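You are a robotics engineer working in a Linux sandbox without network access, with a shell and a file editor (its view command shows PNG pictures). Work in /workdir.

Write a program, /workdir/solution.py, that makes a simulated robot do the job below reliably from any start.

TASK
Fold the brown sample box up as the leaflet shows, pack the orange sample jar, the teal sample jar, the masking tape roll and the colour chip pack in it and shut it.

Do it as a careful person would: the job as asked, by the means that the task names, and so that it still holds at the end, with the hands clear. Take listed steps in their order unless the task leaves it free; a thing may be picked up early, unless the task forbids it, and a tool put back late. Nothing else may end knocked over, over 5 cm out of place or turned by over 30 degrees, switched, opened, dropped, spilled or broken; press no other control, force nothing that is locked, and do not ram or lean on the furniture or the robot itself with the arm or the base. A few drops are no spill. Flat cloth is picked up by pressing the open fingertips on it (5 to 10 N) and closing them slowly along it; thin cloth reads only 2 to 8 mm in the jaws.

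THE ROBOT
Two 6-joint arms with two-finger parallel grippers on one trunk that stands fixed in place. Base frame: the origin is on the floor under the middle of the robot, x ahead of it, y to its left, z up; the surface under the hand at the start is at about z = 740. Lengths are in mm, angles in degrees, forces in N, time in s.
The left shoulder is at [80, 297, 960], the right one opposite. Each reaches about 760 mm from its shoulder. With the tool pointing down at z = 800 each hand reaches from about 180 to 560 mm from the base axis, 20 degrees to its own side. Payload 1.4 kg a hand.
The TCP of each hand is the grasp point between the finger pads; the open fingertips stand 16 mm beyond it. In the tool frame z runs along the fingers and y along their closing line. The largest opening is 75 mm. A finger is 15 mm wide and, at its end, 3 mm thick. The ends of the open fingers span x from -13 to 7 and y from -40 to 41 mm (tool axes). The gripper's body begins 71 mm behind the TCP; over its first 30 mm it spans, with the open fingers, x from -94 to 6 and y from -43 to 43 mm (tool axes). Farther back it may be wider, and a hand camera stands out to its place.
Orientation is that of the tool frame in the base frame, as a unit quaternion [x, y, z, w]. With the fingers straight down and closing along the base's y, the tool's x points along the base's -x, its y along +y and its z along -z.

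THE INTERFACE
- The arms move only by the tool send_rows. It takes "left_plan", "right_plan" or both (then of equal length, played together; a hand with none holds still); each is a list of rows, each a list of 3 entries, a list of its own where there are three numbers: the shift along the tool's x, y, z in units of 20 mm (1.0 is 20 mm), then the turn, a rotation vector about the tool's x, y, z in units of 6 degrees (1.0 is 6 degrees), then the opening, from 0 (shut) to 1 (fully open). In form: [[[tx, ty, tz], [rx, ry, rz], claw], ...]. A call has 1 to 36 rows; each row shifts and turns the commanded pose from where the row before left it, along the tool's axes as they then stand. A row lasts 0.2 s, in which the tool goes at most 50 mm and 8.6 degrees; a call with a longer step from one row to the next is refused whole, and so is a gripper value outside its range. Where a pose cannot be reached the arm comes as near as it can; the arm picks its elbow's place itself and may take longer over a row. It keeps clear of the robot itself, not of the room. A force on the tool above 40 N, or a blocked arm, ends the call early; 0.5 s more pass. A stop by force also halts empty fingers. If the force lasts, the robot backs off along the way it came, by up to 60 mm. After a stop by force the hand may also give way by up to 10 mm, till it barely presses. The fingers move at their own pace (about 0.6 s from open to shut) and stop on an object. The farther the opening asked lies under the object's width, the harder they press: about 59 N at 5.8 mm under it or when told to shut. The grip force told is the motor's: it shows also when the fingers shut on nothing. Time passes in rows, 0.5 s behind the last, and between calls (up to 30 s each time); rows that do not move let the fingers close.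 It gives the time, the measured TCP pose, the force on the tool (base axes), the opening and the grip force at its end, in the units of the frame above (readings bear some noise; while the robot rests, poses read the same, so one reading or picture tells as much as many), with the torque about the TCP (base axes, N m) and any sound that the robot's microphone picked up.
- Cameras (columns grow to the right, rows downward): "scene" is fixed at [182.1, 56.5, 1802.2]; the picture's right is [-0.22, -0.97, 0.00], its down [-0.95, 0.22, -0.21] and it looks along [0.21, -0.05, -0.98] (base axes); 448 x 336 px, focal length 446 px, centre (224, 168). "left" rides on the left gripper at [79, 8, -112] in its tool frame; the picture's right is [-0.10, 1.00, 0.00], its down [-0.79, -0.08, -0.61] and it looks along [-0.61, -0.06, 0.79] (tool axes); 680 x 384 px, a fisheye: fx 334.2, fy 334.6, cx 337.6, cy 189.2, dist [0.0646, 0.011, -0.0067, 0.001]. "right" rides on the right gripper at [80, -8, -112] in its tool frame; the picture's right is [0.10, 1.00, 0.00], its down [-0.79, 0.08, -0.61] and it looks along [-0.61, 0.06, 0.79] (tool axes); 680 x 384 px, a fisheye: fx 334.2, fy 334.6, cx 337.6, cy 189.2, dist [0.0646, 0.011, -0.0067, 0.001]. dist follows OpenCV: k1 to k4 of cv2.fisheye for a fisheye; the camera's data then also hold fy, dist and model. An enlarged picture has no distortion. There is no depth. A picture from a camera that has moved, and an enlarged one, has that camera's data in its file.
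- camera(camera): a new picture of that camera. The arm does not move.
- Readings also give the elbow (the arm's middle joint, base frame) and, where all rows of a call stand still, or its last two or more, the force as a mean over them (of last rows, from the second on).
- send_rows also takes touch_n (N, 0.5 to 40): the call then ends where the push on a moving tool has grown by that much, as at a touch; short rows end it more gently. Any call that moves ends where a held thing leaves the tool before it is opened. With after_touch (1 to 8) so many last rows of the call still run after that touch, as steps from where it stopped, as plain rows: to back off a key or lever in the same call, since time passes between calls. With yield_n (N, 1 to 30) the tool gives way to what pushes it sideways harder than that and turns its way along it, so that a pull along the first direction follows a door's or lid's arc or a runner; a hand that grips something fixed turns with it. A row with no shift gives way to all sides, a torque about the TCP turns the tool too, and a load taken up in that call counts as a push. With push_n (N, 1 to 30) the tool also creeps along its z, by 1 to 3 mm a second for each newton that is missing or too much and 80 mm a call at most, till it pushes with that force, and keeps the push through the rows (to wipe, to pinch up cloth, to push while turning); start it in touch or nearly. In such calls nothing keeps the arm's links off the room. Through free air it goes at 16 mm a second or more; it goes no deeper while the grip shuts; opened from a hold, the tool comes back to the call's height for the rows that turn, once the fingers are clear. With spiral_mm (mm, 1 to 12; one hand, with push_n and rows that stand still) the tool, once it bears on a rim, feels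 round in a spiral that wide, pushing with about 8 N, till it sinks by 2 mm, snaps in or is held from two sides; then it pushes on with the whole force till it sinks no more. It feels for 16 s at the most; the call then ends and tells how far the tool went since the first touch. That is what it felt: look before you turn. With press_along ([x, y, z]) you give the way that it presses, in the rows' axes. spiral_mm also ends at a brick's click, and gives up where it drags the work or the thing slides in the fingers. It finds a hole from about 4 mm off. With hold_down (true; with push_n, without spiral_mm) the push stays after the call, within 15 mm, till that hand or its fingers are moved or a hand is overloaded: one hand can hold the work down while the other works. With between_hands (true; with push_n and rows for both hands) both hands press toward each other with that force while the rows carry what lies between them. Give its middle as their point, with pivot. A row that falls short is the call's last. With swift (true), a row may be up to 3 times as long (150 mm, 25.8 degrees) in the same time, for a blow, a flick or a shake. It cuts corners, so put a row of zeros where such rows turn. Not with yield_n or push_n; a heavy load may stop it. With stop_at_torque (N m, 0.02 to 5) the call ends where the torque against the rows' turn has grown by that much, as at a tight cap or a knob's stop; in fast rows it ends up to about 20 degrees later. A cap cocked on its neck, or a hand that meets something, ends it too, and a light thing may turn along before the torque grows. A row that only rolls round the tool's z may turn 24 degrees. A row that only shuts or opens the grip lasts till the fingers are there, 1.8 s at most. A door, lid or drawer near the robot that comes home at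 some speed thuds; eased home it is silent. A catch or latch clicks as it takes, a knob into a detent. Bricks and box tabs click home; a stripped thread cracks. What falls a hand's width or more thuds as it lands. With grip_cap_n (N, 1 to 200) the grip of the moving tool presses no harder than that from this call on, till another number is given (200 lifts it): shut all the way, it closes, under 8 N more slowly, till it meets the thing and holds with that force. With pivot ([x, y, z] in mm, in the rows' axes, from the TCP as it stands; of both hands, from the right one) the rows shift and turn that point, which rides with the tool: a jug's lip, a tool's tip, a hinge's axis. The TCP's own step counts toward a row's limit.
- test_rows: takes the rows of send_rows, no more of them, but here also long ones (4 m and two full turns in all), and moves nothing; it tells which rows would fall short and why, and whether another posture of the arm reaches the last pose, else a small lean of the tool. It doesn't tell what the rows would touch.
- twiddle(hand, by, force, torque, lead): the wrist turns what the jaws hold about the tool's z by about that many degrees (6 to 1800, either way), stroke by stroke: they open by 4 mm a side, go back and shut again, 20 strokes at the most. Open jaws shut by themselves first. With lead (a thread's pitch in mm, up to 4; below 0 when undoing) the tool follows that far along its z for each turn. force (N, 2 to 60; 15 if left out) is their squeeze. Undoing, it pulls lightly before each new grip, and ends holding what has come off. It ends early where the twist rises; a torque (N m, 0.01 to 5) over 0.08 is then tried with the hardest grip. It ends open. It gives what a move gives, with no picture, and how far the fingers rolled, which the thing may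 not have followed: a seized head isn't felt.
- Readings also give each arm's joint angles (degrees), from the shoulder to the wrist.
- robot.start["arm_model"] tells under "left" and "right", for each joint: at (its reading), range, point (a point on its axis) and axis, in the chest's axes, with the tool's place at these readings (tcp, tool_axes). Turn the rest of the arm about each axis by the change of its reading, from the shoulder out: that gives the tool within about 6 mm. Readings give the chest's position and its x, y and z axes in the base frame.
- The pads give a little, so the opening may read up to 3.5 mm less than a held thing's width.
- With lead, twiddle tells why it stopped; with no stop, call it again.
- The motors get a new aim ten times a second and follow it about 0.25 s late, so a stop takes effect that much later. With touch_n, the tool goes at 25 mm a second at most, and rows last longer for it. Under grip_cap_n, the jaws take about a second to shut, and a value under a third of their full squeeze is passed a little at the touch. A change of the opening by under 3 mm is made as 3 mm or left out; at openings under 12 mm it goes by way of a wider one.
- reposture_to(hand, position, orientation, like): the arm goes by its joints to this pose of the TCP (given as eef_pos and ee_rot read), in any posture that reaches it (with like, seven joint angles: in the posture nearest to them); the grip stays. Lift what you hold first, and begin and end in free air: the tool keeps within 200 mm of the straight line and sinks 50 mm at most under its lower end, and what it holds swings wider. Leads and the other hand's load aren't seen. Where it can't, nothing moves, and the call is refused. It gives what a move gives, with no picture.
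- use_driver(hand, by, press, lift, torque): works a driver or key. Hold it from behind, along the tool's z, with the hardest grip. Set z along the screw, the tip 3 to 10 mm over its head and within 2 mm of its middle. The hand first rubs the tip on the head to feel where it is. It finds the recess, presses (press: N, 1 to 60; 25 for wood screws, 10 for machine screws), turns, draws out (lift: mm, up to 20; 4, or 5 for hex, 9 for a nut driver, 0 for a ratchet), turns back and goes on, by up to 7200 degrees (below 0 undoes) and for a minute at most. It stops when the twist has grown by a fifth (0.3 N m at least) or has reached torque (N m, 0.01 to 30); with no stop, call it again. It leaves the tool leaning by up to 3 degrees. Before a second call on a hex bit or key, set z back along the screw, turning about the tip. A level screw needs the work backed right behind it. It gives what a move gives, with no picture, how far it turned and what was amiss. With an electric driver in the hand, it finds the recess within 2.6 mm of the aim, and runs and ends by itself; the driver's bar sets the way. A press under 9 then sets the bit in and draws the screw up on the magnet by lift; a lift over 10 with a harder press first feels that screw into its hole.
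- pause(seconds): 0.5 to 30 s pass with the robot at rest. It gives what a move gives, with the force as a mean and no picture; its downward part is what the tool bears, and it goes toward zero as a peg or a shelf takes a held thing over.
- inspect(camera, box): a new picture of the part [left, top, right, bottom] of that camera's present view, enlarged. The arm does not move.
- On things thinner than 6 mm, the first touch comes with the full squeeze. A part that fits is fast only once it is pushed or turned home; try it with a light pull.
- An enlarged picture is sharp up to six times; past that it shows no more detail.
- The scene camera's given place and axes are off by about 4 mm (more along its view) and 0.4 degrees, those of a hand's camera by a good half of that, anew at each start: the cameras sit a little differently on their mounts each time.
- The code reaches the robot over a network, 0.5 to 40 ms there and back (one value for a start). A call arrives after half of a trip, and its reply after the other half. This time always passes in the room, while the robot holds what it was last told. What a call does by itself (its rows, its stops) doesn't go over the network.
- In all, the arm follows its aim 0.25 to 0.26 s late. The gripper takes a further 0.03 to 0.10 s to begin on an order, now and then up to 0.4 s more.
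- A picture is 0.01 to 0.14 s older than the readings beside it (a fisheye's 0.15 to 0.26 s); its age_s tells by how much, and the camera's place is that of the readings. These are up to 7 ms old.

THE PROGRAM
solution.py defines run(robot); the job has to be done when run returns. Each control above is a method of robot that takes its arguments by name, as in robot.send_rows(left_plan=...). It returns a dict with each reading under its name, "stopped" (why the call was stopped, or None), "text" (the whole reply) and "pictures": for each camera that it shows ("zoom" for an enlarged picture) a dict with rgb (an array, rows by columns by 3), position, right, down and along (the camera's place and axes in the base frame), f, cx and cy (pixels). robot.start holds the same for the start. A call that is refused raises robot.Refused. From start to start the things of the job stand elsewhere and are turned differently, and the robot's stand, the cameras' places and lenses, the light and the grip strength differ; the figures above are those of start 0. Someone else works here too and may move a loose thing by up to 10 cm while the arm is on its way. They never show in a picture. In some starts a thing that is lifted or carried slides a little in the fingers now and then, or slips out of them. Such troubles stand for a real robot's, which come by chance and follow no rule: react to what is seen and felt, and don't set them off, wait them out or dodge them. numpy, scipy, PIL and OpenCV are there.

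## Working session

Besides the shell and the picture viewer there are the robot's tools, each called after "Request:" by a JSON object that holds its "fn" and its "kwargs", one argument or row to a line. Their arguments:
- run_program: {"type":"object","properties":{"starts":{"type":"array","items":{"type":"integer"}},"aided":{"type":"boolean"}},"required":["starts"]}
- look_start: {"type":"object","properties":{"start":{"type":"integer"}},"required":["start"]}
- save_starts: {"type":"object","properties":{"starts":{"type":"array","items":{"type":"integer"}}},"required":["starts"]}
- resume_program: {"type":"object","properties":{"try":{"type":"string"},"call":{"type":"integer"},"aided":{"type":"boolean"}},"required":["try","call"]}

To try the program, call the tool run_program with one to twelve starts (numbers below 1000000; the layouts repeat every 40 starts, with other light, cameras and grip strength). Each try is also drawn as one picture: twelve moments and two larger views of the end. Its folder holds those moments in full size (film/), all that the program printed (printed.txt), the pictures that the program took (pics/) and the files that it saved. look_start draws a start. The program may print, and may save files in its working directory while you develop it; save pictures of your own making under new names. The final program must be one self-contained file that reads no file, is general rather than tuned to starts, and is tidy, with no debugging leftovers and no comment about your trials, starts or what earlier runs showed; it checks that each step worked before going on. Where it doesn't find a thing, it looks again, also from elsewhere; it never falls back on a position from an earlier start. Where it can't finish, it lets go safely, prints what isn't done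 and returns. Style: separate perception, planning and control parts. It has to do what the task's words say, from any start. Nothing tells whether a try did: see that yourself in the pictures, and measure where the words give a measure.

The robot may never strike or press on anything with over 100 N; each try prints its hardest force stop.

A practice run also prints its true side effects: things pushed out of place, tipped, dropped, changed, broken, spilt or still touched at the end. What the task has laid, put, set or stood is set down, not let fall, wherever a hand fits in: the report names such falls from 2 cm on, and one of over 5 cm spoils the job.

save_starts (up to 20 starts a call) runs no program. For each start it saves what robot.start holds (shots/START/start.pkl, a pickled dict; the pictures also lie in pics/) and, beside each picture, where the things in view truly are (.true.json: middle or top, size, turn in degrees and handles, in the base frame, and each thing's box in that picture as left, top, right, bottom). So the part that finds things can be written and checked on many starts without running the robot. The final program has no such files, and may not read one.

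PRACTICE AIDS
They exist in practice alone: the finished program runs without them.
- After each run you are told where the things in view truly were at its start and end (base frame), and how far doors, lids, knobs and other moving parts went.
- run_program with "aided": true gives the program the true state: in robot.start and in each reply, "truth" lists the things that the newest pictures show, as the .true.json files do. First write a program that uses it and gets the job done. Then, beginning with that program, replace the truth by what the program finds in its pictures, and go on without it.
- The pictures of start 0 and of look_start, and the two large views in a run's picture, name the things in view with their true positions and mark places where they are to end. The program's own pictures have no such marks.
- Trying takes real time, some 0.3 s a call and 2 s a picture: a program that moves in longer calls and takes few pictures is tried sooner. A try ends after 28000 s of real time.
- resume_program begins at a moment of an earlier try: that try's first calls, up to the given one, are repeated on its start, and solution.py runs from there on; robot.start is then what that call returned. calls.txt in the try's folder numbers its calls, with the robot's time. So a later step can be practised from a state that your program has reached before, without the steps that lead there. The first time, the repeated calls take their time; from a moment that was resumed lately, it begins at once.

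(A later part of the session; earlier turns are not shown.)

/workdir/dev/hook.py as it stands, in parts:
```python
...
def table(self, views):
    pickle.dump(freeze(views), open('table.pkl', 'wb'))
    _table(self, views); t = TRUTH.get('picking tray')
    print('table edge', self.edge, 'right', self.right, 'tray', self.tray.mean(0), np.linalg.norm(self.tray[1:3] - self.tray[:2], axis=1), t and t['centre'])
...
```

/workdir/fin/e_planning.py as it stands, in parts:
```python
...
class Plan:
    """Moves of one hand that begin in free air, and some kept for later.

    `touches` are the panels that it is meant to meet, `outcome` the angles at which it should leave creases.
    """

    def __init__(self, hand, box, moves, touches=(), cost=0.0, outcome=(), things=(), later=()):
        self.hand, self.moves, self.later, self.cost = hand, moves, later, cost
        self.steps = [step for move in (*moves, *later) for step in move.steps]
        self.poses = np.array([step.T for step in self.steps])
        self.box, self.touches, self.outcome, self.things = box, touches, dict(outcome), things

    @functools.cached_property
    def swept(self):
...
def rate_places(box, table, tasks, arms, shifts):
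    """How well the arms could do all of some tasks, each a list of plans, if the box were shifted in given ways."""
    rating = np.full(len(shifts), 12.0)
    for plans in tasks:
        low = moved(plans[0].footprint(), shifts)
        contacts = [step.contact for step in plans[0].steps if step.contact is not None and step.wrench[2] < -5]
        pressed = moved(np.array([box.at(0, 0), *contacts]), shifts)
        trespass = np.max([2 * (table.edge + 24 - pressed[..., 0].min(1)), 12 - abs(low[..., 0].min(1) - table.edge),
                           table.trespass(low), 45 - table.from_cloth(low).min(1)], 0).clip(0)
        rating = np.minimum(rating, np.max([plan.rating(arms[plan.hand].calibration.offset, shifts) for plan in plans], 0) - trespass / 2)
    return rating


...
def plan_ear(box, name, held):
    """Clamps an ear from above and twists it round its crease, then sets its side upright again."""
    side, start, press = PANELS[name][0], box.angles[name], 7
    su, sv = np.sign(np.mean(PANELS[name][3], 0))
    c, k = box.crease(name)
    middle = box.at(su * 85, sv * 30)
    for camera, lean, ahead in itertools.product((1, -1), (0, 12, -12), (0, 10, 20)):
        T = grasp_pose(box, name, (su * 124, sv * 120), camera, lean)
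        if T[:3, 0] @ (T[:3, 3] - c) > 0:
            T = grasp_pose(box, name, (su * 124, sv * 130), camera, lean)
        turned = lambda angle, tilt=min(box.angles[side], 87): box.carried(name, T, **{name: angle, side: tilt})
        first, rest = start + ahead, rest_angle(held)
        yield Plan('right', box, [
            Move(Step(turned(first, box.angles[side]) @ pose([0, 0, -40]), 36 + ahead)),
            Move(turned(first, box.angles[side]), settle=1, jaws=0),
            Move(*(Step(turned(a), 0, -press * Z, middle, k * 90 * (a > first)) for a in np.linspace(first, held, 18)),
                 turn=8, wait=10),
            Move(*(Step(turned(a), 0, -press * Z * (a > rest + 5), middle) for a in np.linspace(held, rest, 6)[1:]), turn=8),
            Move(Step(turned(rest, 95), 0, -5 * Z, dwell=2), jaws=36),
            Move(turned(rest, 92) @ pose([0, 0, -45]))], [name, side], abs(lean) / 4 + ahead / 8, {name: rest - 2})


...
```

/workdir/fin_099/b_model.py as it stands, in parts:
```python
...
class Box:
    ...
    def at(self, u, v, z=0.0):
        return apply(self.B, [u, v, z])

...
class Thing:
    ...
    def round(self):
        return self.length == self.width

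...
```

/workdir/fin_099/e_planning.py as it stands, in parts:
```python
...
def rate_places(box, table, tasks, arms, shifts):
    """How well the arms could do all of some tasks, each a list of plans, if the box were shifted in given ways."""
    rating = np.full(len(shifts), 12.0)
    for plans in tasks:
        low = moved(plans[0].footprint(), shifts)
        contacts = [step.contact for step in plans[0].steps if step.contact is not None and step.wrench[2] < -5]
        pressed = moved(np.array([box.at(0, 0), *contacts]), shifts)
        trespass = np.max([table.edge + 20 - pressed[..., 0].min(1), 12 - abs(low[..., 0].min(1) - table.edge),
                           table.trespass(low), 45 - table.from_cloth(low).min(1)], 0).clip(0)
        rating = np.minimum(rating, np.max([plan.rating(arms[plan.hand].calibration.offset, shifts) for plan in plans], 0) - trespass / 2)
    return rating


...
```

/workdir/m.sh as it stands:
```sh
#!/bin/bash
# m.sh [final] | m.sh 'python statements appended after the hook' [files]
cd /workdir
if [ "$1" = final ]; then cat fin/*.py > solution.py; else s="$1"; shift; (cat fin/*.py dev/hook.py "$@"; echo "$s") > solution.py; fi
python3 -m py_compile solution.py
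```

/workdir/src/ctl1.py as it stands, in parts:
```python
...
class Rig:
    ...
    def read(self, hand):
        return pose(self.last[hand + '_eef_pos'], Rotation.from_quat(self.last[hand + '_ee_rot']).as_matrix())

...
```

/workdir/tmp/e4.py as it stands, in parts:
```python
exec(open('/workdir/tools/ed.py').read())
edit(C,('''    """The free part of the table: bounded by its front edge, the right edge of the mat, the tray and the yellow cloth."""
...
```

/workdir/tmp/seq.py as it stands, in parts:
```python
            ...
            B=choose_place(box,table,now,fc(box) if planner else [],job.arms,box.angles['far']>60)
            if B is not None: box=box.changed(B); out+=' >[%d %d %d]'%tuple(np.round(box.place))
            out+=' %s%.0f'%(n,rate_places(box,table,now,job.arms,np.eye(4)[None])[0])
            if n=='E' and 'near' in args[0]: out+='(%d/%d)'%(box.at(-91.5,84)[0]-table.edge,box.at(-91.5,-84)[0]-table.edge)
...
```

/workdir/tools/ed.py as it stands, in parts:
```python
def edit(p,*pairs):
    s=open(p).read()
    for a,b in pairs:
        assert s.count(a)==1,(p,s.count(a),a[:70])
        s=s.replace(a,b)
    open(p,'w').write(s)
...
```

```bash
cd /workdir && cat > tmp/e5.py <<'EOF'
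exec(open('/workdir/tools/ed.py').read())
edit(E,
("2 * (table.edge + 24 - pressed[..., 0].min(1))", "table.edge + 20 - pressed[..., 0].min(1)"),
("""    `touches` are the panels that it is meant to meet, `outcome` the angles at which it should leave creases.
""", """    `touches` are the panels that it is meant to meet, `outcome` the angles at which it should leave creases.
    `feet` are points of the box, other than those pressed, that need the table under them.
"""),
("things=(), later=()):", "things=(), later=(), feet=()):"),
("self.hand, self.moves, self.later, self.cost = hand, moves, later, cost", "self.hand, self.moves, self.later, self.cost, self.feet = hand, moves, later, cost, feet"),
("np.array([box.at(0, 0), *contacts])", "np.array([box.at(0, 0), *contacts, *plans[0].feet])"),
("""[name, side], abs(lean) / 4 + ahead / 8, {name: rest - 2})""", """[name, side], abs(lean) / 4 + ahead / 8, {name: rest - 2},
            feet=[box.at(su * 92, sv * 84), box.at(su * 92, 0)])"""),
)
EOF
python3 tmp/e5.py && diff fin_099/e_planning.py fin/e_planning.py; ls runs | grep -E "^09[678]" | tr '\n' ' '; (timeout 550 python3 tmp/seq.py 098_start160 098_start163 098_start173 098_start174 098_start180 098_start183 > tmp/seq1.txt 2>&1 &  timeout 550 python3 tmp/seq.py 098_start186 098_start188 098_start190 098_start193 098_start197 098_start198 > tmp/seq2.txt 2>&1; wait); cat tmp/seq1.txt tmp/seq2.txt
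```

```text
44a45
>     `feet` are points of the box, other than those pressed, that need the table under them.
47,48c48,49
<     def __init__(self, hand, box, moves, touches=(), cost=0.0, outcome=(), things=(), later=()):
<         self.hand, self.moves, self.later, self.cost = hand, moves, later, cost
---
>     def __init__(self, hand, box, moves, touches=(), cost=0.0, outcome=(), things=(), later=(), feet=()):
>         self.hand, self.moves, self.later, self.cost, self.feet = hand, moves, later, cost, feet
130c131
<         pressed = moved(np.array([box.at(0, 0), *contacts]), shifts)
---
>         pressed = moved(np.array([box.at(0, 0), *contacts, *plans[0].feet]), shifts)
360c361,362
<             Move(turned(rest, 92) @ pose([0, 0, -45]))], [name, side], abs(lean) / 4 + ahead / 8, {name: rest - 2})
---
>             Move(turned(rest, 92) @ pose([0, 0, -45]))], [name, side], abs(lean) / 4 + ahead / 8, {name: rest - 2},
>             feet=[box.at(su * 92, sv * 84), box.at(su * 92, 0)])
096_start65 097_start120 097_start121 097_start123 097_start124 097_start127 097_start128 097_start129 097_start130 097_start132 097_start137 097_start140 097_start157 098_start160 098_start163 098_start173 098_start174 098_start180 098_start183 098_start186 098_start188 098_start190 098_start193 098_start197 098_start198 098_start160 edge 185.0 200.0 tray [ 0.  -2.5]
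   c10 s12 >[410 -160 5] c-49 s3 o6 i12 E12(111/126) E11 E12(111/126) E12 >[430 -160 0] F0 >[400 -160 0] c4 s12 c10 >[410 -160 0] s2 >[440 -100 -20] o6
   c10 s12 >[410 -160 5] c-49 s3 o6 i12 E12(111/126) E11 E12(111/126) E12 >[430 -160 0] F0 >[400 -160 0] c4 s12 c10 >[410 -160 0] s2 >[440 -100 -20] o6
098_start163 edge 155.0 155.0 tray [-2.3 -2.1]
   c12 s12 >[400 -280 -15] c-29 s5 o10 i12 E12(178/134) E11 E11(178/134) E12 F11 c12 s12 >[380 -160 5] c-57 s4 o9
   c12 s12 >[400 -280 -15] c-29 s5 o10 i12 E12(178/134) E11 E11(178/134) E12 F11 c12 s12 >[380 -160 5] c-57 s4 o9
098_start173 edge 155.0 175.0 tray [ 0.5 -0. ]
   c12 s12 >[400 -180 0] c-60 >[390 -220 -20] s3 o11 i12 E12(157/100) E10 E10(157/100) E12 >[420 -220 -5] F1 >[430 -220 -20] c-5 >[430 -80 -25] s7 >[440 -80 -15] c0 s6 o12
   c12 s12 >[400 -180 0] c-60 >[390 -220 -20] s3 o11 i12 E12(157/100) E10 E10(157/100) E12 >[420 -220 -5] F1 >[430 -220 -20] c-5 >[430 -80 -25] s7 >[440 -80 -15] c0 s6 o12
098_start174 edge 250.0 250.0 tray [-1.1 -1.5]
   >[390 -170 23] c12 s12 c10 >[410 -170 20] s1 o6 i12 E11(45/102) E12 E12(45/102) E12 >[440 -170 10] F-72 >[440 -170 -15] c-19 s10 c10 >[470 -100 -25] s1 o10
   >[390 -170 23] c12 s12 c10 >[410 -170 20] s1 o6 i12 E11(45/102) E12 E12(45/102) E12 >[440 -170 10] F-72 >[440 -170 -15] c-19 s10 c10 >[470 -100 -25] s1 o10
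098_start180 edge 135.0 135.0 tray [-0.1  0.8]
   c12 s12 >[400 -330 -5] c-72 s2 o9 i12 E12(181/166) E12 E12(181/166) E12 >[350 -320 -25] F-135 >[300 -210 15] c-45 s8 >[320 -210 15] c6 s5 o10
   c12 s12 >[400 -330 -5] c-72 s2 o9 i12 E12(181/166) E12 E12(181/166) E12 >[350 -320 -25] F-135 >[300 -210 15] c-45 s8 >[320 -210 15] c6 s5 o10
098_start183 edge 180.0 180.0 tray [1.7 0.2]
   c12 s12 >[380 -310 10] c3 s5 o12 i12 E11(95/124) E12 E12(95/124) E11 >[380 -300 -15] F-159 c12 s12 >[430 -280 -15] c-60 >[440 -160 -15] s3 o10
   c12 s12 >[380 -310 10] c3 s5 o12 i12 E11(95/124) E12 E12(95/124) E11 >[380 -300 -15] F-159 c12 s12 >[430 -280 -15] c-60 >[440 -160 -15] s3 o10
098_start186 edge 240.0 240.0 tray [0. 0.]
   c12 s12 c10 >[410 -290 -5] s-0 o10 i12 E12(86/71) E11 E12(86/71) E12 >[410 -270 -5] F-35 c12 s12 >[420 -190 -5] c5 s5 o9
   c12 s12 c10 >[410 -290 -5] s-0 o10 i12 E12(86/71) E11 E12(86/71) E12 >[410 -270 -5] F-35 c12 s12 >[420 -190 -5] c5 s5 o9
098_start188 edge 155.0 160.0 tray [-0.9 -0.7]
   c12 s12 >[400 -180 -15] c-48 s5 o6 i12 E12(173/129) E7 E10(173/129) E12 >[430 -220 -5] F-24 >[300 -50 25] c-7 s12 c12 s5 o9
   c12 s12 >[400 -180 -15] c-48 s5 o6 i12 E12(173/129) E7 E10(173/129) E12 >[430 -220 -5] F-24 >[300 -50 25] c-7 s12 c12 s5 o9
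098_start190 edge 290.0 295.0 tray [ 3.1 -1.9]
   c10 s8 >[420 -260 -15] c3 s5 o9 i12 E12(58/14) E11 E12(58/14) E12 F11 c12 s12 >[420 -160 0] c-25 s5 >[500 -140 -30] o6
   c10 s8 >[420 -260 -15] c3 s5 o9 i12 E12(58/14) E11 E9(58/14) E12 F11 c12 s12 >[420 -160 0] c-25 s5 >[500 -140 -30] o6
098_start193 edge 200.0 200.0 tray [-0.8 -0.9]
   c12 s12 >[410 -160 5] c6 s4 o6 i12 E12(111/126) E11 E12(111/126) E12 >[430 -170 0] F0 >[430 -160 -10] c-5 s12 c10 >[440 -110 -10] s1 o9
   c12 s12 >[410 -160 5] c6 s4 o6 i12 E12(111/126) E11 E12(111/126) E12 >[430 -170 0] F0 >[430 -160 -10] c-5 s12 c10 >[440 -110 -10] s1 o9
098_start197 edge 145.0 145.0 tray [-0.3  3.2]
   c7 s6 >[390 -200 -15] c-46 s5 o10 i12 E12(178/134) E10 E10(178/134) E12 >[410 -250 -10] F1 >[300 -90 20] c2 s11 c12 s6 o10
   c7 s6 >[390 -200 -15] c-46 s5 o10 i12 E12(178/134) E10 E10(178/134) E12 >[410 -250 -10] F1 >[300 -90 20] c2 s11 c12 s6 o10
098_start198 edge 270.0 255.0 tray [ 1.3 -1.7]
   c12 s12 >[400 -160 -15] c4 s3 o6 i12 E12(78/34) E7 E10(78/34) E12 >[440 -160 0] F-26 >[460 -160 -20] c5 s11 c10 >[470 -160 -15] s1 >[490 -60 -30] o6
   c12 s12 >[400 -160 -15] c4 s3 o6 i12 E12(78/34) E7 E10(78/34) E12 >[440 -160 0] F-26 >[460 -160 -20] c5 s11 c10 >[470 -160 -15] s1 >[490 -60 -30] o6
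```

```bash
cd /workdir && python3 - <<'EOF'
s=open('tmp/seq.py').read()
s=s.replace("""out+=' >[%d %d %d]'%tuple(np.round(box.place))
""","""out+=' >[%d %d %d]'%tuple(np.round(box.place)); now=[list(planner(box,*args))] if planner else [list(x) for x in fc(box)]
""")
open('tmp/seq.py','w').write(s)
EOF
for d in runs/*; do [ -f $d/table.pkl ] && ls $d/ck_*.pkl >/dev/null 2>&1 && { n=${d##*start}; echo -n "$(basename $d):$((n%40)) "; }; done
```

```text
092_start11:11 092_start13:13 092_start15:15 092_start16:16 092_start18:18 092_start19:19 092_start2:2 092_start21:21 092_start46:6 092_start5:5 092_start50:10 092_start66:26 095_start62:22 095_start64:24 095_start65:25 095_start67:27 095_start68:28 095_start69:29 095_start71:31 095_start72:32 095_start74:34 095_start75:35 095_start76:36 095_start79:39 097_start120:0 097_start121:1 097_start123:3 097_start124:4 097_start127:7 097_start128:8 097_start129:9 097_start130:10 097_start132:12 097_start137:17 097_start140:20 097_start157:37 098_start160:0 098_start163:3 098_start173:13 098_start174:14 098_start180:20 098_start183:23 098_start186:26 098_start188:28 098_start190:30 098_start193:33 098_start197:37 098_start198:38 
```

```bash
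cd /workdir && (timeout 570 python3 tmp/seq.py 095_start64 092_start5 097_start132 095_start74 097_start127 > tmp/seq1.txt 2>&1 &  timeout 570 python3 tmp/seq.py 097_start130 095_start69 092_start15 095_start76 097_start129 092_start2 > tmp/seq2.txt 2>&1; wait); cat tmp/seq1.txt tmp/seq2.txt
```

```text
095_start64 edge 305.0 320.0 tray [1.7 0.5]
   c11 >[430 -210 0] s12 >[440 -260 -15] c8 s5 o6 i12 E12(53/9) >[430 -270 -5] E12 E12(26/11) E12 >[430 -260 -5] F11 c10 s9 >[530 -120 -25] c8 s5 >[520 -140 -30] o7
   c11 >[430 -210 0] s12 >[440 -260 -15] c8 s5 o6 i12 E12(53/9) >[430 -260 0] E12 E11(18/18) E12 >[430 -250 0] F11 c8 >[440 -200 0] s12 >[530 -120 -25] c8 s5 >[520 -140 -30] o7
092_start5 edge 325.0 345.0 tray [2.1 0.5]
   c9 s7 c6 s5 >[440 -210 0] o6 i12 >[450 -230 0] E12(13/13) E7 E12(13/13) E12 F11 >[450 -200 0] c12 s12 >[520 -60 -15] c9 s5 >[510 -90 -20] o9
   c9 s7 c6 s5 >[440 -210 0] o6 i12 >[450 -230 0] E8(13/13) E7 E8(13/13) E12 F11 >[450 -200 0] c12 s12 >[520 -60 -15] c9 s5 >[510 -90 -20] o9
097_start132 edge 345.0 345.0 tray [0. 0.]
   c10 s9 >[460 -270 -15] c7 s5 o4 i12 E12(48/4) >[450 -270 0] E12 E12(13/13) E12 >[450 -240 0] F11 >[450 -170 0] c12 s12 >[450 -140 5] c6 s5 >[530 -150 -30] o10
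   c10 s9 >[460 -270 -15] c7 s5 o4 i12 E12(48/4) >[450 -270 0] E12 E8(13/13) E12 >[450 -240 0] F11 >[450 -170 0] c12 s12 >[450 -140 5] c6 s5 >[530 -150 -30] o10
095_start74 edge 285.0 280.0 tray [-1.1 -3.7]
   c12 s12 >[410 -230 -5] c12 s5 o10 i12 E12(46/31) E10 E12(46/31) E12 F10 c12 s12 c8 s4 >[470 -170 -25] o12
   c12 s12 >[410 -230 -5] c12 s5 o10 i12 E12(46/31) E10 E12(46/31) E12 F10 c12 s12 c8 s4 >[470 -170 -25] o12
097_start127 edge 285.0 285.0 tray [0. 0.]
   c12 s11 c8 s3 >[410 -210 -5] o10 i12 E12(41/26) E11 E12(41/26) E12 F10 c12 s12 >[410 -170 0] c12 s5 o8
   c12 s11 c8 s3 >[410 -210 -5] o10 i12 E12(41/26) E11 E12(41/26) E12 F10 c12 s12 >[410 -170 0] c12 s5 o8
097_start130 edge 290.0 295.0 tray [2.1 3.3]
   c12 s12 c7 s4 o6 i12 E12(40/101) E12 E12(40/101) >[450 -280 10] E12 >[450 -260 -10] F11 c12 s12 c7 s5 >[470 -170 -20] o9
   c12 s12 c7 s4 o6 i12 E12(40/101) E12 E12(40/101) >[450 -280 10] E12 >[450 -260 -10] F11 c12 s12 c7 s5 >[470 -170 -20] o9
095_start69 edge 305.0 295.0 tray [ 0.7 -0.6]
   c12 s12 >[420 -280 25] c12 s5 o9 i11 E11(6/77) E12 E12(6/77) E11 >[410 -260 0] F7 c11 s9 >[420 -150 0] c12 s5 o6
   c12 s12 >[430 -250 20] c12 s5 o6 i12 E12(20/77) E12 E12(20/77) E11 >[430 -250 0] F11 c12 s11 >[420 -150 0] c12 s5 o6
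092_start15 edge 290.0 285.0 tray [-1.1 -2.4]
   c12 s12 c10 s3 >[410 -220 -5] o10 i12 E12(41/26) E11 E12(41/26) E12 F10 c12 s12 >[410 -170 0] c12 s5 o8
   c12 s12 c10 s3 >[410 -220 -5] o10 i12 E12(41/26) E11 E12(41/26) E12 F10 c12 s12 >[410 -170 0] c12 s5 o8
095_start76 edge 300.0 320.0 tray [ 0. -5.]
   c12 s12 >[440 -220 -20] c10 s5 o6 >[430 -210 -10] i12 E12(34/5) E9 E12(34/5) E12 >[430 -210 0] F11 c12 s12 >[530 -150 -25] c12 s5 >[510 -140 -25] o9
   c12 s12 >[440 -220 0] c9 s5 o6 i12 E12(28/28) E10 E12(28/28) E12 F11 c12 s12 >[530 -150 -25] c12 s5 >[510 -140 -25] o9
097_start129 edge 300.0 290.0 tray [-0.2 -1.4]
   c12 s12 c8 s5 o6 i12 E12(17/75) E12 E12(17/75) E12 >[440 -160 10] F11 >[430 -160 5] c12 s12 c8 s5 >[480 -120 -25] o12
   c12 s12 c8 s5 o6 i12 E10(17/75) E12 E12(17/75) E12 >[440 -160 10] F11 >[430 -160 5] c12 s12 c8 s5 >[480 -120 -25] o12
092_start2 edge 300.0 310.0 tray [ 4.3 -0.5]
   c12 s12 >[430 -180 -25] c12 s5 o6 >[420 -170 0] i12 E12(18/18) E9 E12(18/18) E12 F7 c12 s12 c7 s5 >[500 -140 -25] o10
   c12 s12 >[430 -180 -25] c12 s5 o6 >[420 -170 0] i12 E11(18/18) E9 E11(18/18) E12 F7 c12 s12 c7 s5 >[500 -140 -25] o10
```

```bash
cd /workdir && ./m.sh final && rm -rf fin_100 && cp -r fin fin_100 && cp solution.py solution_100.py && wc -l solution.py
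```

```text
2310 solution.py
```

Request:
{"fn": "run_program", "kwargs": {
  "starts": [224,245,247,249,250,252,255,264,269,270,274,276]
}}

```text
start 224: the program ran to its end; ended at 2140 s after 1027 calls; force stops 0; side effects: none; picture: runs/100_start224/film.png
truly, at the start (base frame, mm): brown sample box middle [518.0, -185.0, 741.0], turned 177.0 degrees; orange sample jar middle [426.0, 165.0, 759.0], turned -84.0 degrees; brown sample box inside top [518.0, -187.0, 743.0], turned 177.0 degrees; teal sample jar middle [434.0, 89.0, 759.0], turned -84.0 degrees; masking tape roll middle [516.0, 173.0, 753.0], turned -174.0 degrees; colour chip pack middle [524.0, 97.0, 753.0], turned -84.0 degrees; brown sample box right side middle [400.0, -179.0, 741.0], turned to 0.0 degrees (shut 90.0, open 0.0); brown sample box right front ear middle [406.0, -66.0, 741.0], turned to -0.0 degrees (shut 90.0, open 0.0); brown sample box right back ear middle [394.0, -291.0, 741.0], turned to 0.0 degrees (shut 90.0, open 0.0); folded teal t-shirt middle [514.0, 378.0, 792.0], turned -90.0 degrees; folded teal t-shirt middle [527.0, 377.0, 771.0], turned -89.0 degrees; brown sample box front wall middle [524.0, -72.0, 741.0], turned to -0.0 degrees (shut 90.0, open 0.0); folded teal t-shirt middle [518.0, 380.0, 750.0], turned -91.0 degrees; brown sample box wall top middle [526.0, -42.0, 741.0], turned to -0.0 degrees (shut 90.0, open 0.0); brown sample box back wall middle [511.0, -298.0, 741.0], turned to -0.0 degrees (shut 90.0, open 0.0); brown sample box inner wall middle [527.0, -13.0, 741.0], turned to -0.0 degrees (shut 90.0, open 0.0)
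truly, at the end (base frame, mm): brown sample box middle [419.0, -159.0, 741.0], turned 172.0 degrees; orange sample jar middle [428.0, -203.0, 758.0], turned -149.0 degrees; teal sample jar middle [373.0, -197.0, 758.0], turned -149.0 degrees; masking tape roll middle [462.0, -134.0, 752.0], turned 142.0 degrees; colour chip pack middle [382.0, -128.0, 752.0], turned 164.0 degrees; folded teal t-shirt middle [514.0, 378.0, 792.0], turned -90.0 degrees; folded teal t-shirt middle [527.0, 377.0, 771.0], turned -89.0 degrees; folded teal t-shirt middle [518.0, 380.0, 750.0], turned -91.0 degrees; mini roller sleeve middle [367.0, -721.0, 770.0], turned 180.0 degrees; stencil brush middle [367.0, -779.0, 781.0], turned 180.0 degrees; sanding block middle [457.0, -675.0, 758.0], turned -90.0 degrees; brown sample box right back ear middle [346.0, -234.0, 768.0], turned to 89.5 degrees (shut 90.0, open 0.0); brown sample box back wall middle [408.0, -246.0, 768.0], turned to 87.9 degrees (shut 90.0, open 0.0); pink tape roll middle [367.0, -846.0, 749.0], turned 180.0 degrees; picking tray middle [478.0, 132.0, 747.0], turned -84.0 degrees
truly, parts that move: brown sample box right side turns from 90 (shut) to 0 (open) degrees: 0 at the start, 0 to 144.2 on the way, 89.6 at the end; brown sample box right front ear turns from 90 (shut) to 0 (open) degrees: -0 at the start, -22.3 to 146.8 on the way, 89.6 at the end; brown sample box right back ear turns from 90 (shut) to 0 (open) degrees: 0 at the start, -22.3 to 148 on the way, 89.5 at the end; brown sample box front wall turns from 90 (shut) to 0 (open) degrees: -0 at the start, -2.4 to 90.6 on the way, 89.5 at the end; brown sample box wall top turns from 90 (shut) to 0 (open) degrees: -0 at the start, -4.2 to 92.4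 on the way, 89.2 at the end; brown sample box back wall turns from 90 (shut) to 0 (open) degrees: -0 at the start, -0.6 to 90.5 on the way, 87.9 at the end; brown sample box inner wall turns from 90 (shut) to 0 (open) degrees: -0 at the start, -0 to 130 on the way, 90 at the end; brown sample box right lid wing turns from 90 (shut) to 0 (open) degrees: 0 at the start, 0 to 152.1 on the way, 90.1 at the end

start 245: the program ran to its end; ended at 1913 s after 920 calls; force stops 1, the hardest at 40 N; side effects: none; picture: runs/100_start245/film.png
truly, at the start (base frame, mm): brown sample box middle [521.0, -169.0, 741.0], turned 167.0 degrees; orange sample jar middle [526.0, 232.0, 759.0], turned -85.0 degrees; brown sample box inside top [521.0, -171.0, 743.0], turned 167.0 degrees; teal sample jar middle [533.0, 156.0, 759.0], turned -85.0 degrees; masking tape roll middle [616.0, 238.0, 753.0], turned -175.0 degrees; colour chip pack middle [623.0, 162.0, 753.0], turned -85.0 degrees; brown sample box right side middle [406.0, -142.0, 741.0], turned to 0.0 degrees (shut 90.0, open 0.0); brown sample box right back ear middle [380.0, -251.0, 741.0], turned to 0.0 degrees (shut 90.0, open 0.0); brown sample box right front ear middle [432.0, -32.0, 741.0], turned to -0.0 degrees (shut 90.0, open 0.0); folded teal t-shirt middle [564.0, 428.0, 792.0], turned -90.0 degrees; brown sample box right lid wing middle [365.0, -363.0, 741.0], turned to 0.0 degrees (shut 90.0, open 0.0); brown sample box back wall middle [495.0, -279.0, 741.0], turned to -0.0 degrees (shut 90.0, open 0.0); brown sample box front wall middle [547.0, -59.0, 741.0], turned to -0.0 degrees (shut 90.0, open 0.0); folded teal t-shirt middle [577.0, 427.0, 771.0], turned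 -89.0 degrees; folded teal t-shirt middle [568.0, 430.0, 750.0], turned -91.0 degrees; brown sample box wall top middle [554.0, -30.0, 741.0], turned to -0.0 degrees (shut 90.0, open 0.0)
truly, at the end (base frame, mm): brown sample box middle [442.0, -45.0, 741.0], turned -169.0 degrees; orange sample jar middle [463.0, -88.0, 758.0], turned -135.0 degrees; brown sample box inside top [442.0, -47.0, 743.0], turned -169.0 degrees; teal sample jar middle [409.0, -91.0, 758.0], turned 83.0 degrees; masking tape roll middle [479.0, -7.0, 752.0], turned -119.0 degrees; colour chip pack middle [401.0, -32.0, 752.0], turned -177.0 degrees; mini roller sleeve middle [417.0, -671.0, 770.0], turned -180.0 degrees; stencil brush middle [417.0, -729.0, 781.0], turned -180.0 degrees; folded teal t-shirt middle [564.0, 428.0, 792.0], turned -90.0 degrees; sanding block middle [507.0, -625.0, 758.0], turned -90.0 degrees; folded teal t-shirt middle [577.0, 427.0, 771.0], turned -89.0 degrees; folded teal t-shirt middle [568.0, 430.0, 750.0], turned -91.0 degrees; pink tape roll middle [417.0, -796.0, 749.0], turned -180.0 degrees
truly, parts that move: brown sample box right side turns from 90 (shut) to 0 (open) degrees: 0 at the start, 0 to 151.4 on the way, 89.7 at the end; brown sample box right back ear turns from 90 (shut) to 0 (open) degrees: 0 at the start, -40.3 to 147.3 on the way, 89.5 at the end; brown sample box right front ear turns from 90 (shut) to 0 (open) degrees: -0 at the start, -39.9 to 146.8 on the way, 89.6 at the end; brown sample box right lid wing turns from 90 (shut) to 0 (open) degrees: 0 at the start, 0 to 156.6 on the way, 93.1 at the end; brown sample box back wall turns from 90 (shut) to 0 (open) degrees: -0 at the start, -1 to 90.5 on the way, 87.8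 at the end; brown sample box front wall turns from 90 (shut) to 0 (open) degrees: -0 at the start, -0.3 to 90.5 on the way, 89.5 at the end; brown sample box wall top turns from 90 (shut) to 0 (open) degrees: -0 at the start, -0.3 to 91.3 on the way, 89.5 at the end; brown sample box lid turns from 90 (shut) to 0 (open) degrees: 0 at the start, -0.8 to 94.6 on the way, 94.6 at the end

start 247: the program ran to its end; ended at 1667 s after 813 calls; force stops 0; side effects: none; picture: runs/100_start247/film.png
truly, at the start (base frame, mm): brown sample box middle [455.0, -165.0, 741.0], turned -162.0 degrees; orange sample jar middle [484.0, 244.0, 759.0], turned -90.0 degrees; brown sample box inside top [455.0, -167.0, 743.0], turned -162.0 degrees; teal sample jar middle [484.0, 168.0, 759.0], turned -90.0 degrees; masking tape roll middle [574.0, 241.0, 753.0], turned 180.0 degrees; colour chip pack middle [574.0, 165.0, 753.0], turned -90.0 degrees; brown sample box right front ear middle [308.0, -95.0, 741.0], turned to -0.0 degrees (shut 90.0, open 0.0); brown sample box right side middle [343.0, -202.0, 741.0], turned to 0.0 degrees (shut 90.0, open 0.0); brown sample box front wall middle [420.0, -58.0, 741.0], turned to -0.0 degrees (shut 90.0, open 0.0); brown sample box wall top middle [411.0, -29.0, 741.0], turned to 0.0 degrees (shut 90.0, open 0.0); brown sample box inner wall middle [402.0, -1.0, 741.0], turned to 0.0 degrees (shut 90.0, open 0.0); folded teal t-shirt middle [514.0, 428.0, 792.0], turned -90.0 degrees; folded teal t-shirt middle [527.0, 427.0, 771.0], turned -89.0 degrees; brown sample box right back ear middle [377.0, -309.0, 741.0], turned to 0.0 degrees (shut 90.0, open 0.0); folded teal t-shirt middle [518.0,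 430.0, 750.0], turned -91.0 degrees; brown sample box left front ear middle [532.0, -22.0, 741.0], turned to -0.0 degrees (shut 90.0, open 0.0)
truly, at the end (base frame, mm): brown sample box middle [424.0, -73.0, 741.0], turned 178.0 degrees; orange sample jar middle [436.0, -120.0, 758.0], turned -153.0 degrees; brown sample box inside top [424.0, -75.0, 743.0], turned 178.0 degrees; teal sample jar middle [377.0, -113.0, 758.0], turned -57.0 degrees; masking tape roll middle [465.0, -47.0, 752.0], turned 138.0 degrees; colour chip pack middle [387.0, -51.0, 752.0], turned 169.0 degrees; mini roller sleeve middle [367.0, -671.0, 770.0], turned -180.0 degrees; folded teal t-shirt middle [514.0, 428.0, 792.0], turned -90.0 degrees; stencil brush middle [367.0, -729.0, 781.0], turned -180.0 degrees; folded teal t-shirt middle [527.0, 427.0, 771.0], turned -89.0 degrees; sanding block middle [457.0, -625.0, 758.0], turned -90.0 degrees; folded teal t-shirt middle [518.0, 430.0, 750.0], turned -91.0 degrees; pink tape roll middle [367.0, -796.0, 749.0], turned -180.0 degrees; picking tray middle [532.0, 205.0, 747.0], turned -90.0 degrees
truly, parts that move: brown sample box right front ear turns from 90 (shut) to 0 (open) degrees: -0 at the start, -24.5 to 147.1 on the way, 89.6 at the end; brown sample box right side turns from 90 (shut) to 0 (open) degrees: 0 at the start, 0 to 146.4 on the way, 89.7 at the end; brown sample box front wall turns from 90 (shut) to 0 (open) degrees: -0 at the start, -0.3 to 90.9 on the way, 89.5 at the end; brown sample box wall top turns from 90 (shut) to 0 (open) degrees: 0 at the start, -0.3 to 89.5 on the way, 86.2 at the end; brown sample box inner wall turns from 90 (shut) to 0 (open) degrees: 0 at the start, 0 to 121.9 on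 the way, 93 at the end; brown sample box right back ear turns from 90 (shut) to 0 (open) degrees: 0 at the start, -24.7 to 147.8 on the way, 89.5 at the end; brown sample box left front ear turns from 90 (shut) to 0 (open) degrees: -0 at the start, -27.8 to 145.8 on the way, 89.6 at the end; brown sample box back wall turns from 90 (shut) to 0 (open) degrees: -0 at the start, -0.8 to 90.5 on the way, 87.7 at the end

start 249: the program ran to its end; ended at 1768 s after 829 calls; force stops 0; side effects: none; picture: runs/100_start249/film.png
truly, at the start (base frame, mm): brown sample box middle [432.0, -161.0, 741.0], turned -160.0 degrees; orange sample jar middle [460.0, 223.0, 759.0], turned -81.0 degrees; brown sample box inside top [433.0, -163.0, 743.0], turned -160.0 degrees; teal sample jar middle [472.0, 148.0, 759.0], turned -81.0 degrees; masking tape roll middle [549.0, 235.0, 753.0], turned -171.0 degrees; colour chip pack middle [561.0, 160.0, 753.0], turned -81.0 degrees; brown sample box right front ear middle [283.0, -96.0, 741.0], turned to -0.0 degrees (shut 90.0, open 0.0); brown sample box right side middle [321.0, -202.0, 741.0], turned to 0.0 degrees (shut 90.0, open 0.0); brown sample box front wall middle [393.0, -55.0, 741.0], turned to -0.0 degrees (shut 90.0, open 0.0); brown sample box wall top middle [383.0, -27.0, 741.0], turned to -0.0 degrees (shut 90.0, open 0.0); brown sample box inner wall middle [373.0, 1.0, 741.0], turned to -0.0 degrees (shut 90.0, open 0.0); folded teal t-shirt middle [514.0, 428.0, 792.0], turned -90.0 degrees; brown sample box right back ear middle [360.0, -307.0, 741.0], turned to 0.0 degrees (shut 90.0, open 0.0); folded teal t-shirt middle [527.0, 427.0, 771.0], turned -89.0 degrees; brown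 sample box left front ear middle [505.0, -15.0, 741.0], turned to -0.0 degrees (shut 90.0, open 0.0); folded teal t-shirt middle [518.0, 430.0, 750.0], turned -91.0 degrees
truly, at the end (base frame, mm): brown sample box middle [416.0, -110.0, 741.0], turned -177.0 degrees; orange sample jar middle [428.0, -158.0, 758.0], turned 141.0 degrees; teal sample jar middle [379.0, -155.0, 758.0], turned 80.0 degrees; masking tape roll middle [455.0, -80.0, 752.0], turned 172.0 degrees; colour chip pack middle [377.0, -94.0, 752.0], turned 174.0 degrees; mini roller sleeve middle [367.0, -671.0, 770.0], turned -180.0 degrees; folded teal t-shirt middle [514.0, 428.0, 792.0], turned -90.0 degrees; stencil brush middle [367.0, -729.0, 781.0], turned -180.0 degrees; sanding block middle [457.0, -625.0, 758.0], turned -90.0 degrees; folded teal t-shirt middle [527.0, 427.0, 771.0], turned -89.0 degrees; folded teal t-shirt middle [518.0, 430.0, 750.0], turned -91.0 degrees; pink tape roll middle [367.0, -796.0, 749.0], turned -180.0 degrees; brown sample box right back ear middle [357.0, -197.0, 768.0], turned to 89.5 degrees (shut 90.0, open 0.0); brown sample box back wall middle [420.0, -198.0, 768.0], turned to 87.8 degrees (shut 90.0, open 0.0); picking tray middle [513.0, 193.0, 747.0], turned -81.0 degrees
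truly, parts that move: brown sample box right front ear turns from 90 (shut) to 0 (open) degrees: -0 at the start, -26.7 to 144.6 on the way, 89.6 at the end; brown sample box right side turns from 90 (shut) to 0 (open) degrees: 0 at the start, 0 to 145.9 on the way, 89.7 at the end; brown sample box front wall turns from 90 (shut) to 0 (open) degrees: -0 at the start, -0.2 to 90.9 on the way, 89.5 at the end; brown sample box wall top turns from 90 (shut) to 0 (open) degrees: -0 at the start, -0.4 to 88.5 on the way, 85.5 at the end; brown sample box inner wall turns from 90 (shut) to 0 (open) degrees: -0 at the start, -0 to 119.6 on the way, 93.7 at the end; brown sample box right back ear turns from 90 (shut) to 0 (open) degrees: 0 at the start, -26.7 to 146.8 on the way, 89.5 at the end; brown sample box left front ear turns from 90 (shut) to 0 (open) degrees: -0 at the start, -27.8 to 144.4 on the way, 89.6 at the end; brown sample box back wall turns from 90 (shut) to 0 (open) degrees: -0 at the start, -0.6 to 90.5 on the way, 87.8 at the end

start 250: the program ran to its end; ended at 1686 s after 808 calls; force stops 0; side effects: none; picture: runs/100_start250/film.png
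truly, at the start (base frame, mm): brown sample box middle [484.0, -261.0, 741.0], turned -161.0 degrees; orange sample jar middle [491.0, 92.0, 759.0], turned -96.0 degrees; brown sample box inside top [484.0, -263.0, 743.0], turned -161.0 degrees; teal sample jar middle [483.0, 17.0, 759.0], turned -96.0 degrees; masking tape roll middle [581.0, 81.0, 753.0], turned 174.0 degrees; colour chip pack middle [573.0, 5.0, 753.0], turned -96.0 degrees; brown sample box right front ear middle [335.0, -195.0, 741.0], turned to -0.0 degrees (shut 90.0, open 0.0); brown sample box right side middle [372.0, -301.0, 741.0], turned to -0.0 degrees (shut 90.0, open 0.0); brown sample box front wall middle [446.0, -155.0, 741.0], turned to -0.0 degrees (shut 90.0, open 0.0); brown sample box wall top middle [436.0, -126.0, 741.0], turned to 0.0 degrees (shut 90.0, open 0.0); brown sample box inner wall middle [427.0, -99.0, 741.0], turned to 0.0 degrees (shut 90.0, open 0.0); brown sample box right back ear middle [410.0, -407.0, 741.0], turned to 0.0 degrees (shut 90.0, open 0.0); brown sample box back wall middle [521.0, -368.0, 741.0], turned to -0.0 degrees (shut 90.0, open 0.0); picking tray middle [535.0, 49.0, 747.0], turned -96.0 degrees; brown sample box left front ear middle [558.0, -116.0, 741.0], turned to -0.0 degrees (shut 90.0, open 0.0); brown sample box left side middle [595.0, -222.0, 741.0], turned to 0.0 degrees (shut 90.0, open 0.0)
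truly, at the end (base frame, mm): brown sample box middle [441.0, -224.0, 741.0], turned 177.0 degrees; orange sample jar middle [439.0, -269.0, 758.0], turned -118.0 degrees; brown sample box inside top [441.0, -225.0, 743.0], turned 177.0 degrees; teal sample jar middle [388.0, -266.0, 758.0], turned 140.0 degrees; masking tape roll middle [478.0, -203.0, 752.0], turned 173.0 degrees; colour chip pack middle [402.0, -200.0, 752.0], turned 169.0 degrees; folded teal t-shirt middle [514.0, 328.0, 792.0], turned -90.0 degrees; brown sample box right back ear middle [375.0, -304.0, 768.0], turned to 89.7 degrees (shut 90.0, open 0.0); folded teal t-shirt middle [527.0, 327.0, 771.0], turned -89.0 degrees; folded teal t-shirt middle [518.0, 330.0, 750.0], turned -91.0 degrees; mini roller sleeve middle [367.0, -771.0, 770.0], turned 180.0 degrees; brown sample box back wall middle [437.0, -311.0, 768.0], turned to 87.9 degrees (shut 90.0, open 0.0); sanding block middle [457.0, -725.0, 758.0], turned -90.0 degrees; brown sample box right lid wing middle [354.0, -224.0, 770.0], turned to 89.5 degrees (shut 90.0, open 0.0); brown sample box right side middle [349.0, -219.0, 768.0], turned to 89.6 degrees (shut 90.0, open 0.0); stencil brush middle [367.0, -829.0, 781.0], turned 180.0 degrees
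truly, parts that move: brown sample box right front ear turns from 90 (shut) to 0 (open) degrees: -0 at the start, -27.8 to 146.8 on the way, 89.6 at the end; brown sample box right side turns from 90 (shut) to 0 (open) degrees: -0 at the start, -0 to 148.3 on the way, 89.6 at the end; brown sample box front wall turns from 90 (shut) to 0 (open) degrees: -0 at the start, -0.4 to 90.5 on the way, 89.5 at the end; brown sample box wall top turns from 90 (shut) to 0 (open) degrees: 0 at the start, -0.3 to 90.7 on the way, 88 at the end; brown sample box inner wall turns from 90 (shut) to 0 (open) degrees: 0 at the start, 0 to 112.1 on the way, 91.2 at the end; brown sample box right back ear turns from 90 (shut) to 0 (open) degrees: 0 at the start, -28.2 to 147 on the way, 89.7 at the end; brown sample box back wall turns from 90 (shut) to 0 (open) degrees: -0 at the start, -0.6 to 90.5 on the way, 87.9 at the end; brown sample box left front ear turns from 90 (shut) to 0 (open) degrees: -0 at the start, -25.7 to 146.9 on the way, 89.6 at the end

start 252: the program ran to its end; ended at 2095 s after 1026 calls; force stops 0; side effects: none; picture: runs/100_start252/film.png
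truly, at the start (base frame, mm): brown sample box middle [488.0, -213.0, 741.0], turned -175.0 degrees; orange sample jar middle [493.0, 196.0, 759.0], turned -91.0 degrees; brown sample box inside top [488.0, -214.0, 743.0], turned -175.0 degrees; teal sample jar middle [491.0, 120.0, 759.0], turned -91.0 degrees; masking tape roll middle [582.0, 193.0, 753.0], turned 179.0 degrees; colour chip pack middle [581.0, 117.0, 753.0], turned -91.0 degrees; brown sample box right front ear middle [360.0, -112.0, 741.0], turned to -0.0 degrees (shut 90.0, open 0.0); brown sample box right side middle [370.0, -224.0, 741.0], turned to 0.0 degrees (shut 90.0, open 0.0); brown sample box front wall middle [477.0, -100.0, 741.0], turned to -0.0 degrees (shut 90.0, open 0.0); brown sample box wall top middle [475.0, -70.0, 741.0], turned to -0.0 degrees (shut 90.0, open 0.0); brown sample box inner wall middle [472.0, -41.0, 741.0], turned to -0.0 degrees (shut 90.0, open 0.0); brown sample box right back ear middle [381.0, -336.0, 741.0], turned to 0.0 degrees (shut 90.0, open 0.0); brown sample box back wall middle [498.0, -325.0, 741.0], turned to -0.0 degrees (shut 90.0, open 0.0); folded teal t-shirt middle [564.0, 378.0, 792.0], turned -90.0 degrees; folded teal t-shirt middle [577.0, 377.0, 771.0], turned -89.0 degrees; brown sample box left front ear middle [595.0, -90.0, 741.0], turned to -0.0 degrees (shut 90.0, open 0.0)
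truly, at the end (base frame, mm): brown sample box middle [459.0, -134.0, 741.0], turned -179.0 degrees; orange sample jar middle [472.0, -177.0, 758.0], turned 129.0 degrees; teal sample jar middle [420.0, -173.0, 758.0], turned 129.0 degrees; masking tape roll middle [497.0, -108.0, 752.0], turned 139.0 degrees; colour chip pack middle [420.0, -109.0, 752.0], turned -148.0 degrees; mini roller sleeve middle [417.0, -721.0, 770.0], turned 180.0 degrees; folded teal t-shirt middle [564.0, 378.0, 792.0], turned -90.0 degrees; stencil brush middle [417.0, -779.0, 781.0], turned 180.0 degrees; folded teal t-shirt middle [577.0, 377.0, 771.0], turned -89.0 degrees; sanding block middle [509.0, -680.0, 758.0], turned -84.0 degrees; folded teal t-shirt middle [568.0, 380.0, 750.0], turned -91.0 degrees; brown sample box right back ear middle [398.0, -218.0, 768.0], turned to 89.5 degrees (shut 90.0, open 0.0); brown sample box back wall middle [460.0, -221.0, 768.0], turned to 87.7 degrees (shut 90.0, open 0.0)
truly, parts that move: brown sample box right front ear turns from 90 (shut) to 0 (open) degrees: -0 at the start, -14.5 to 147.2 on the way, 89.6 at the end; brown sample box right side turns from 90 (shut) to 0 (open) degrees: 0 at the start, 0 to 141.6 on the way, 89.7 at the end; brown sample box front wall turns from 90 (shut) to 0 (open) degrees: -0 at the start, -0.2 to 91.2 on the way, 89.5 at the end; brown sample box wall top turns from 90 (shut) to 0 (open) degrees: -0 at the start, -0.6 to 93.9 on the way, 91.5 at the end; brown sample box inner wall turns from 90 (shut) to 0 (open) degrees: -0 at the start, -0 to 109.3 on the way, 87.8 at the end; brown sample box right back ear turns from 90 (shut) to 0 (open) degrees: 0 at the start, -14.5 to 145.5 on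 the way, 89.5 at the end; brown sample box back wall turns from 90 (shut) to 0 (open) degrees: -0 at the start, -0.4 to 90.5 on the way, 87.7 at the end; brown sample box left front ear turns from 90 (shut) to 0 (open) degrees: -0 at the start, -27.8 to 145.8 on the way, 89.6 at the end

start 255: the program ran to its end; ended at 2024 s after 974 calls; force stops 1, the hardest at 40 N; side effects: none; picture: runs/100_start255/film.png
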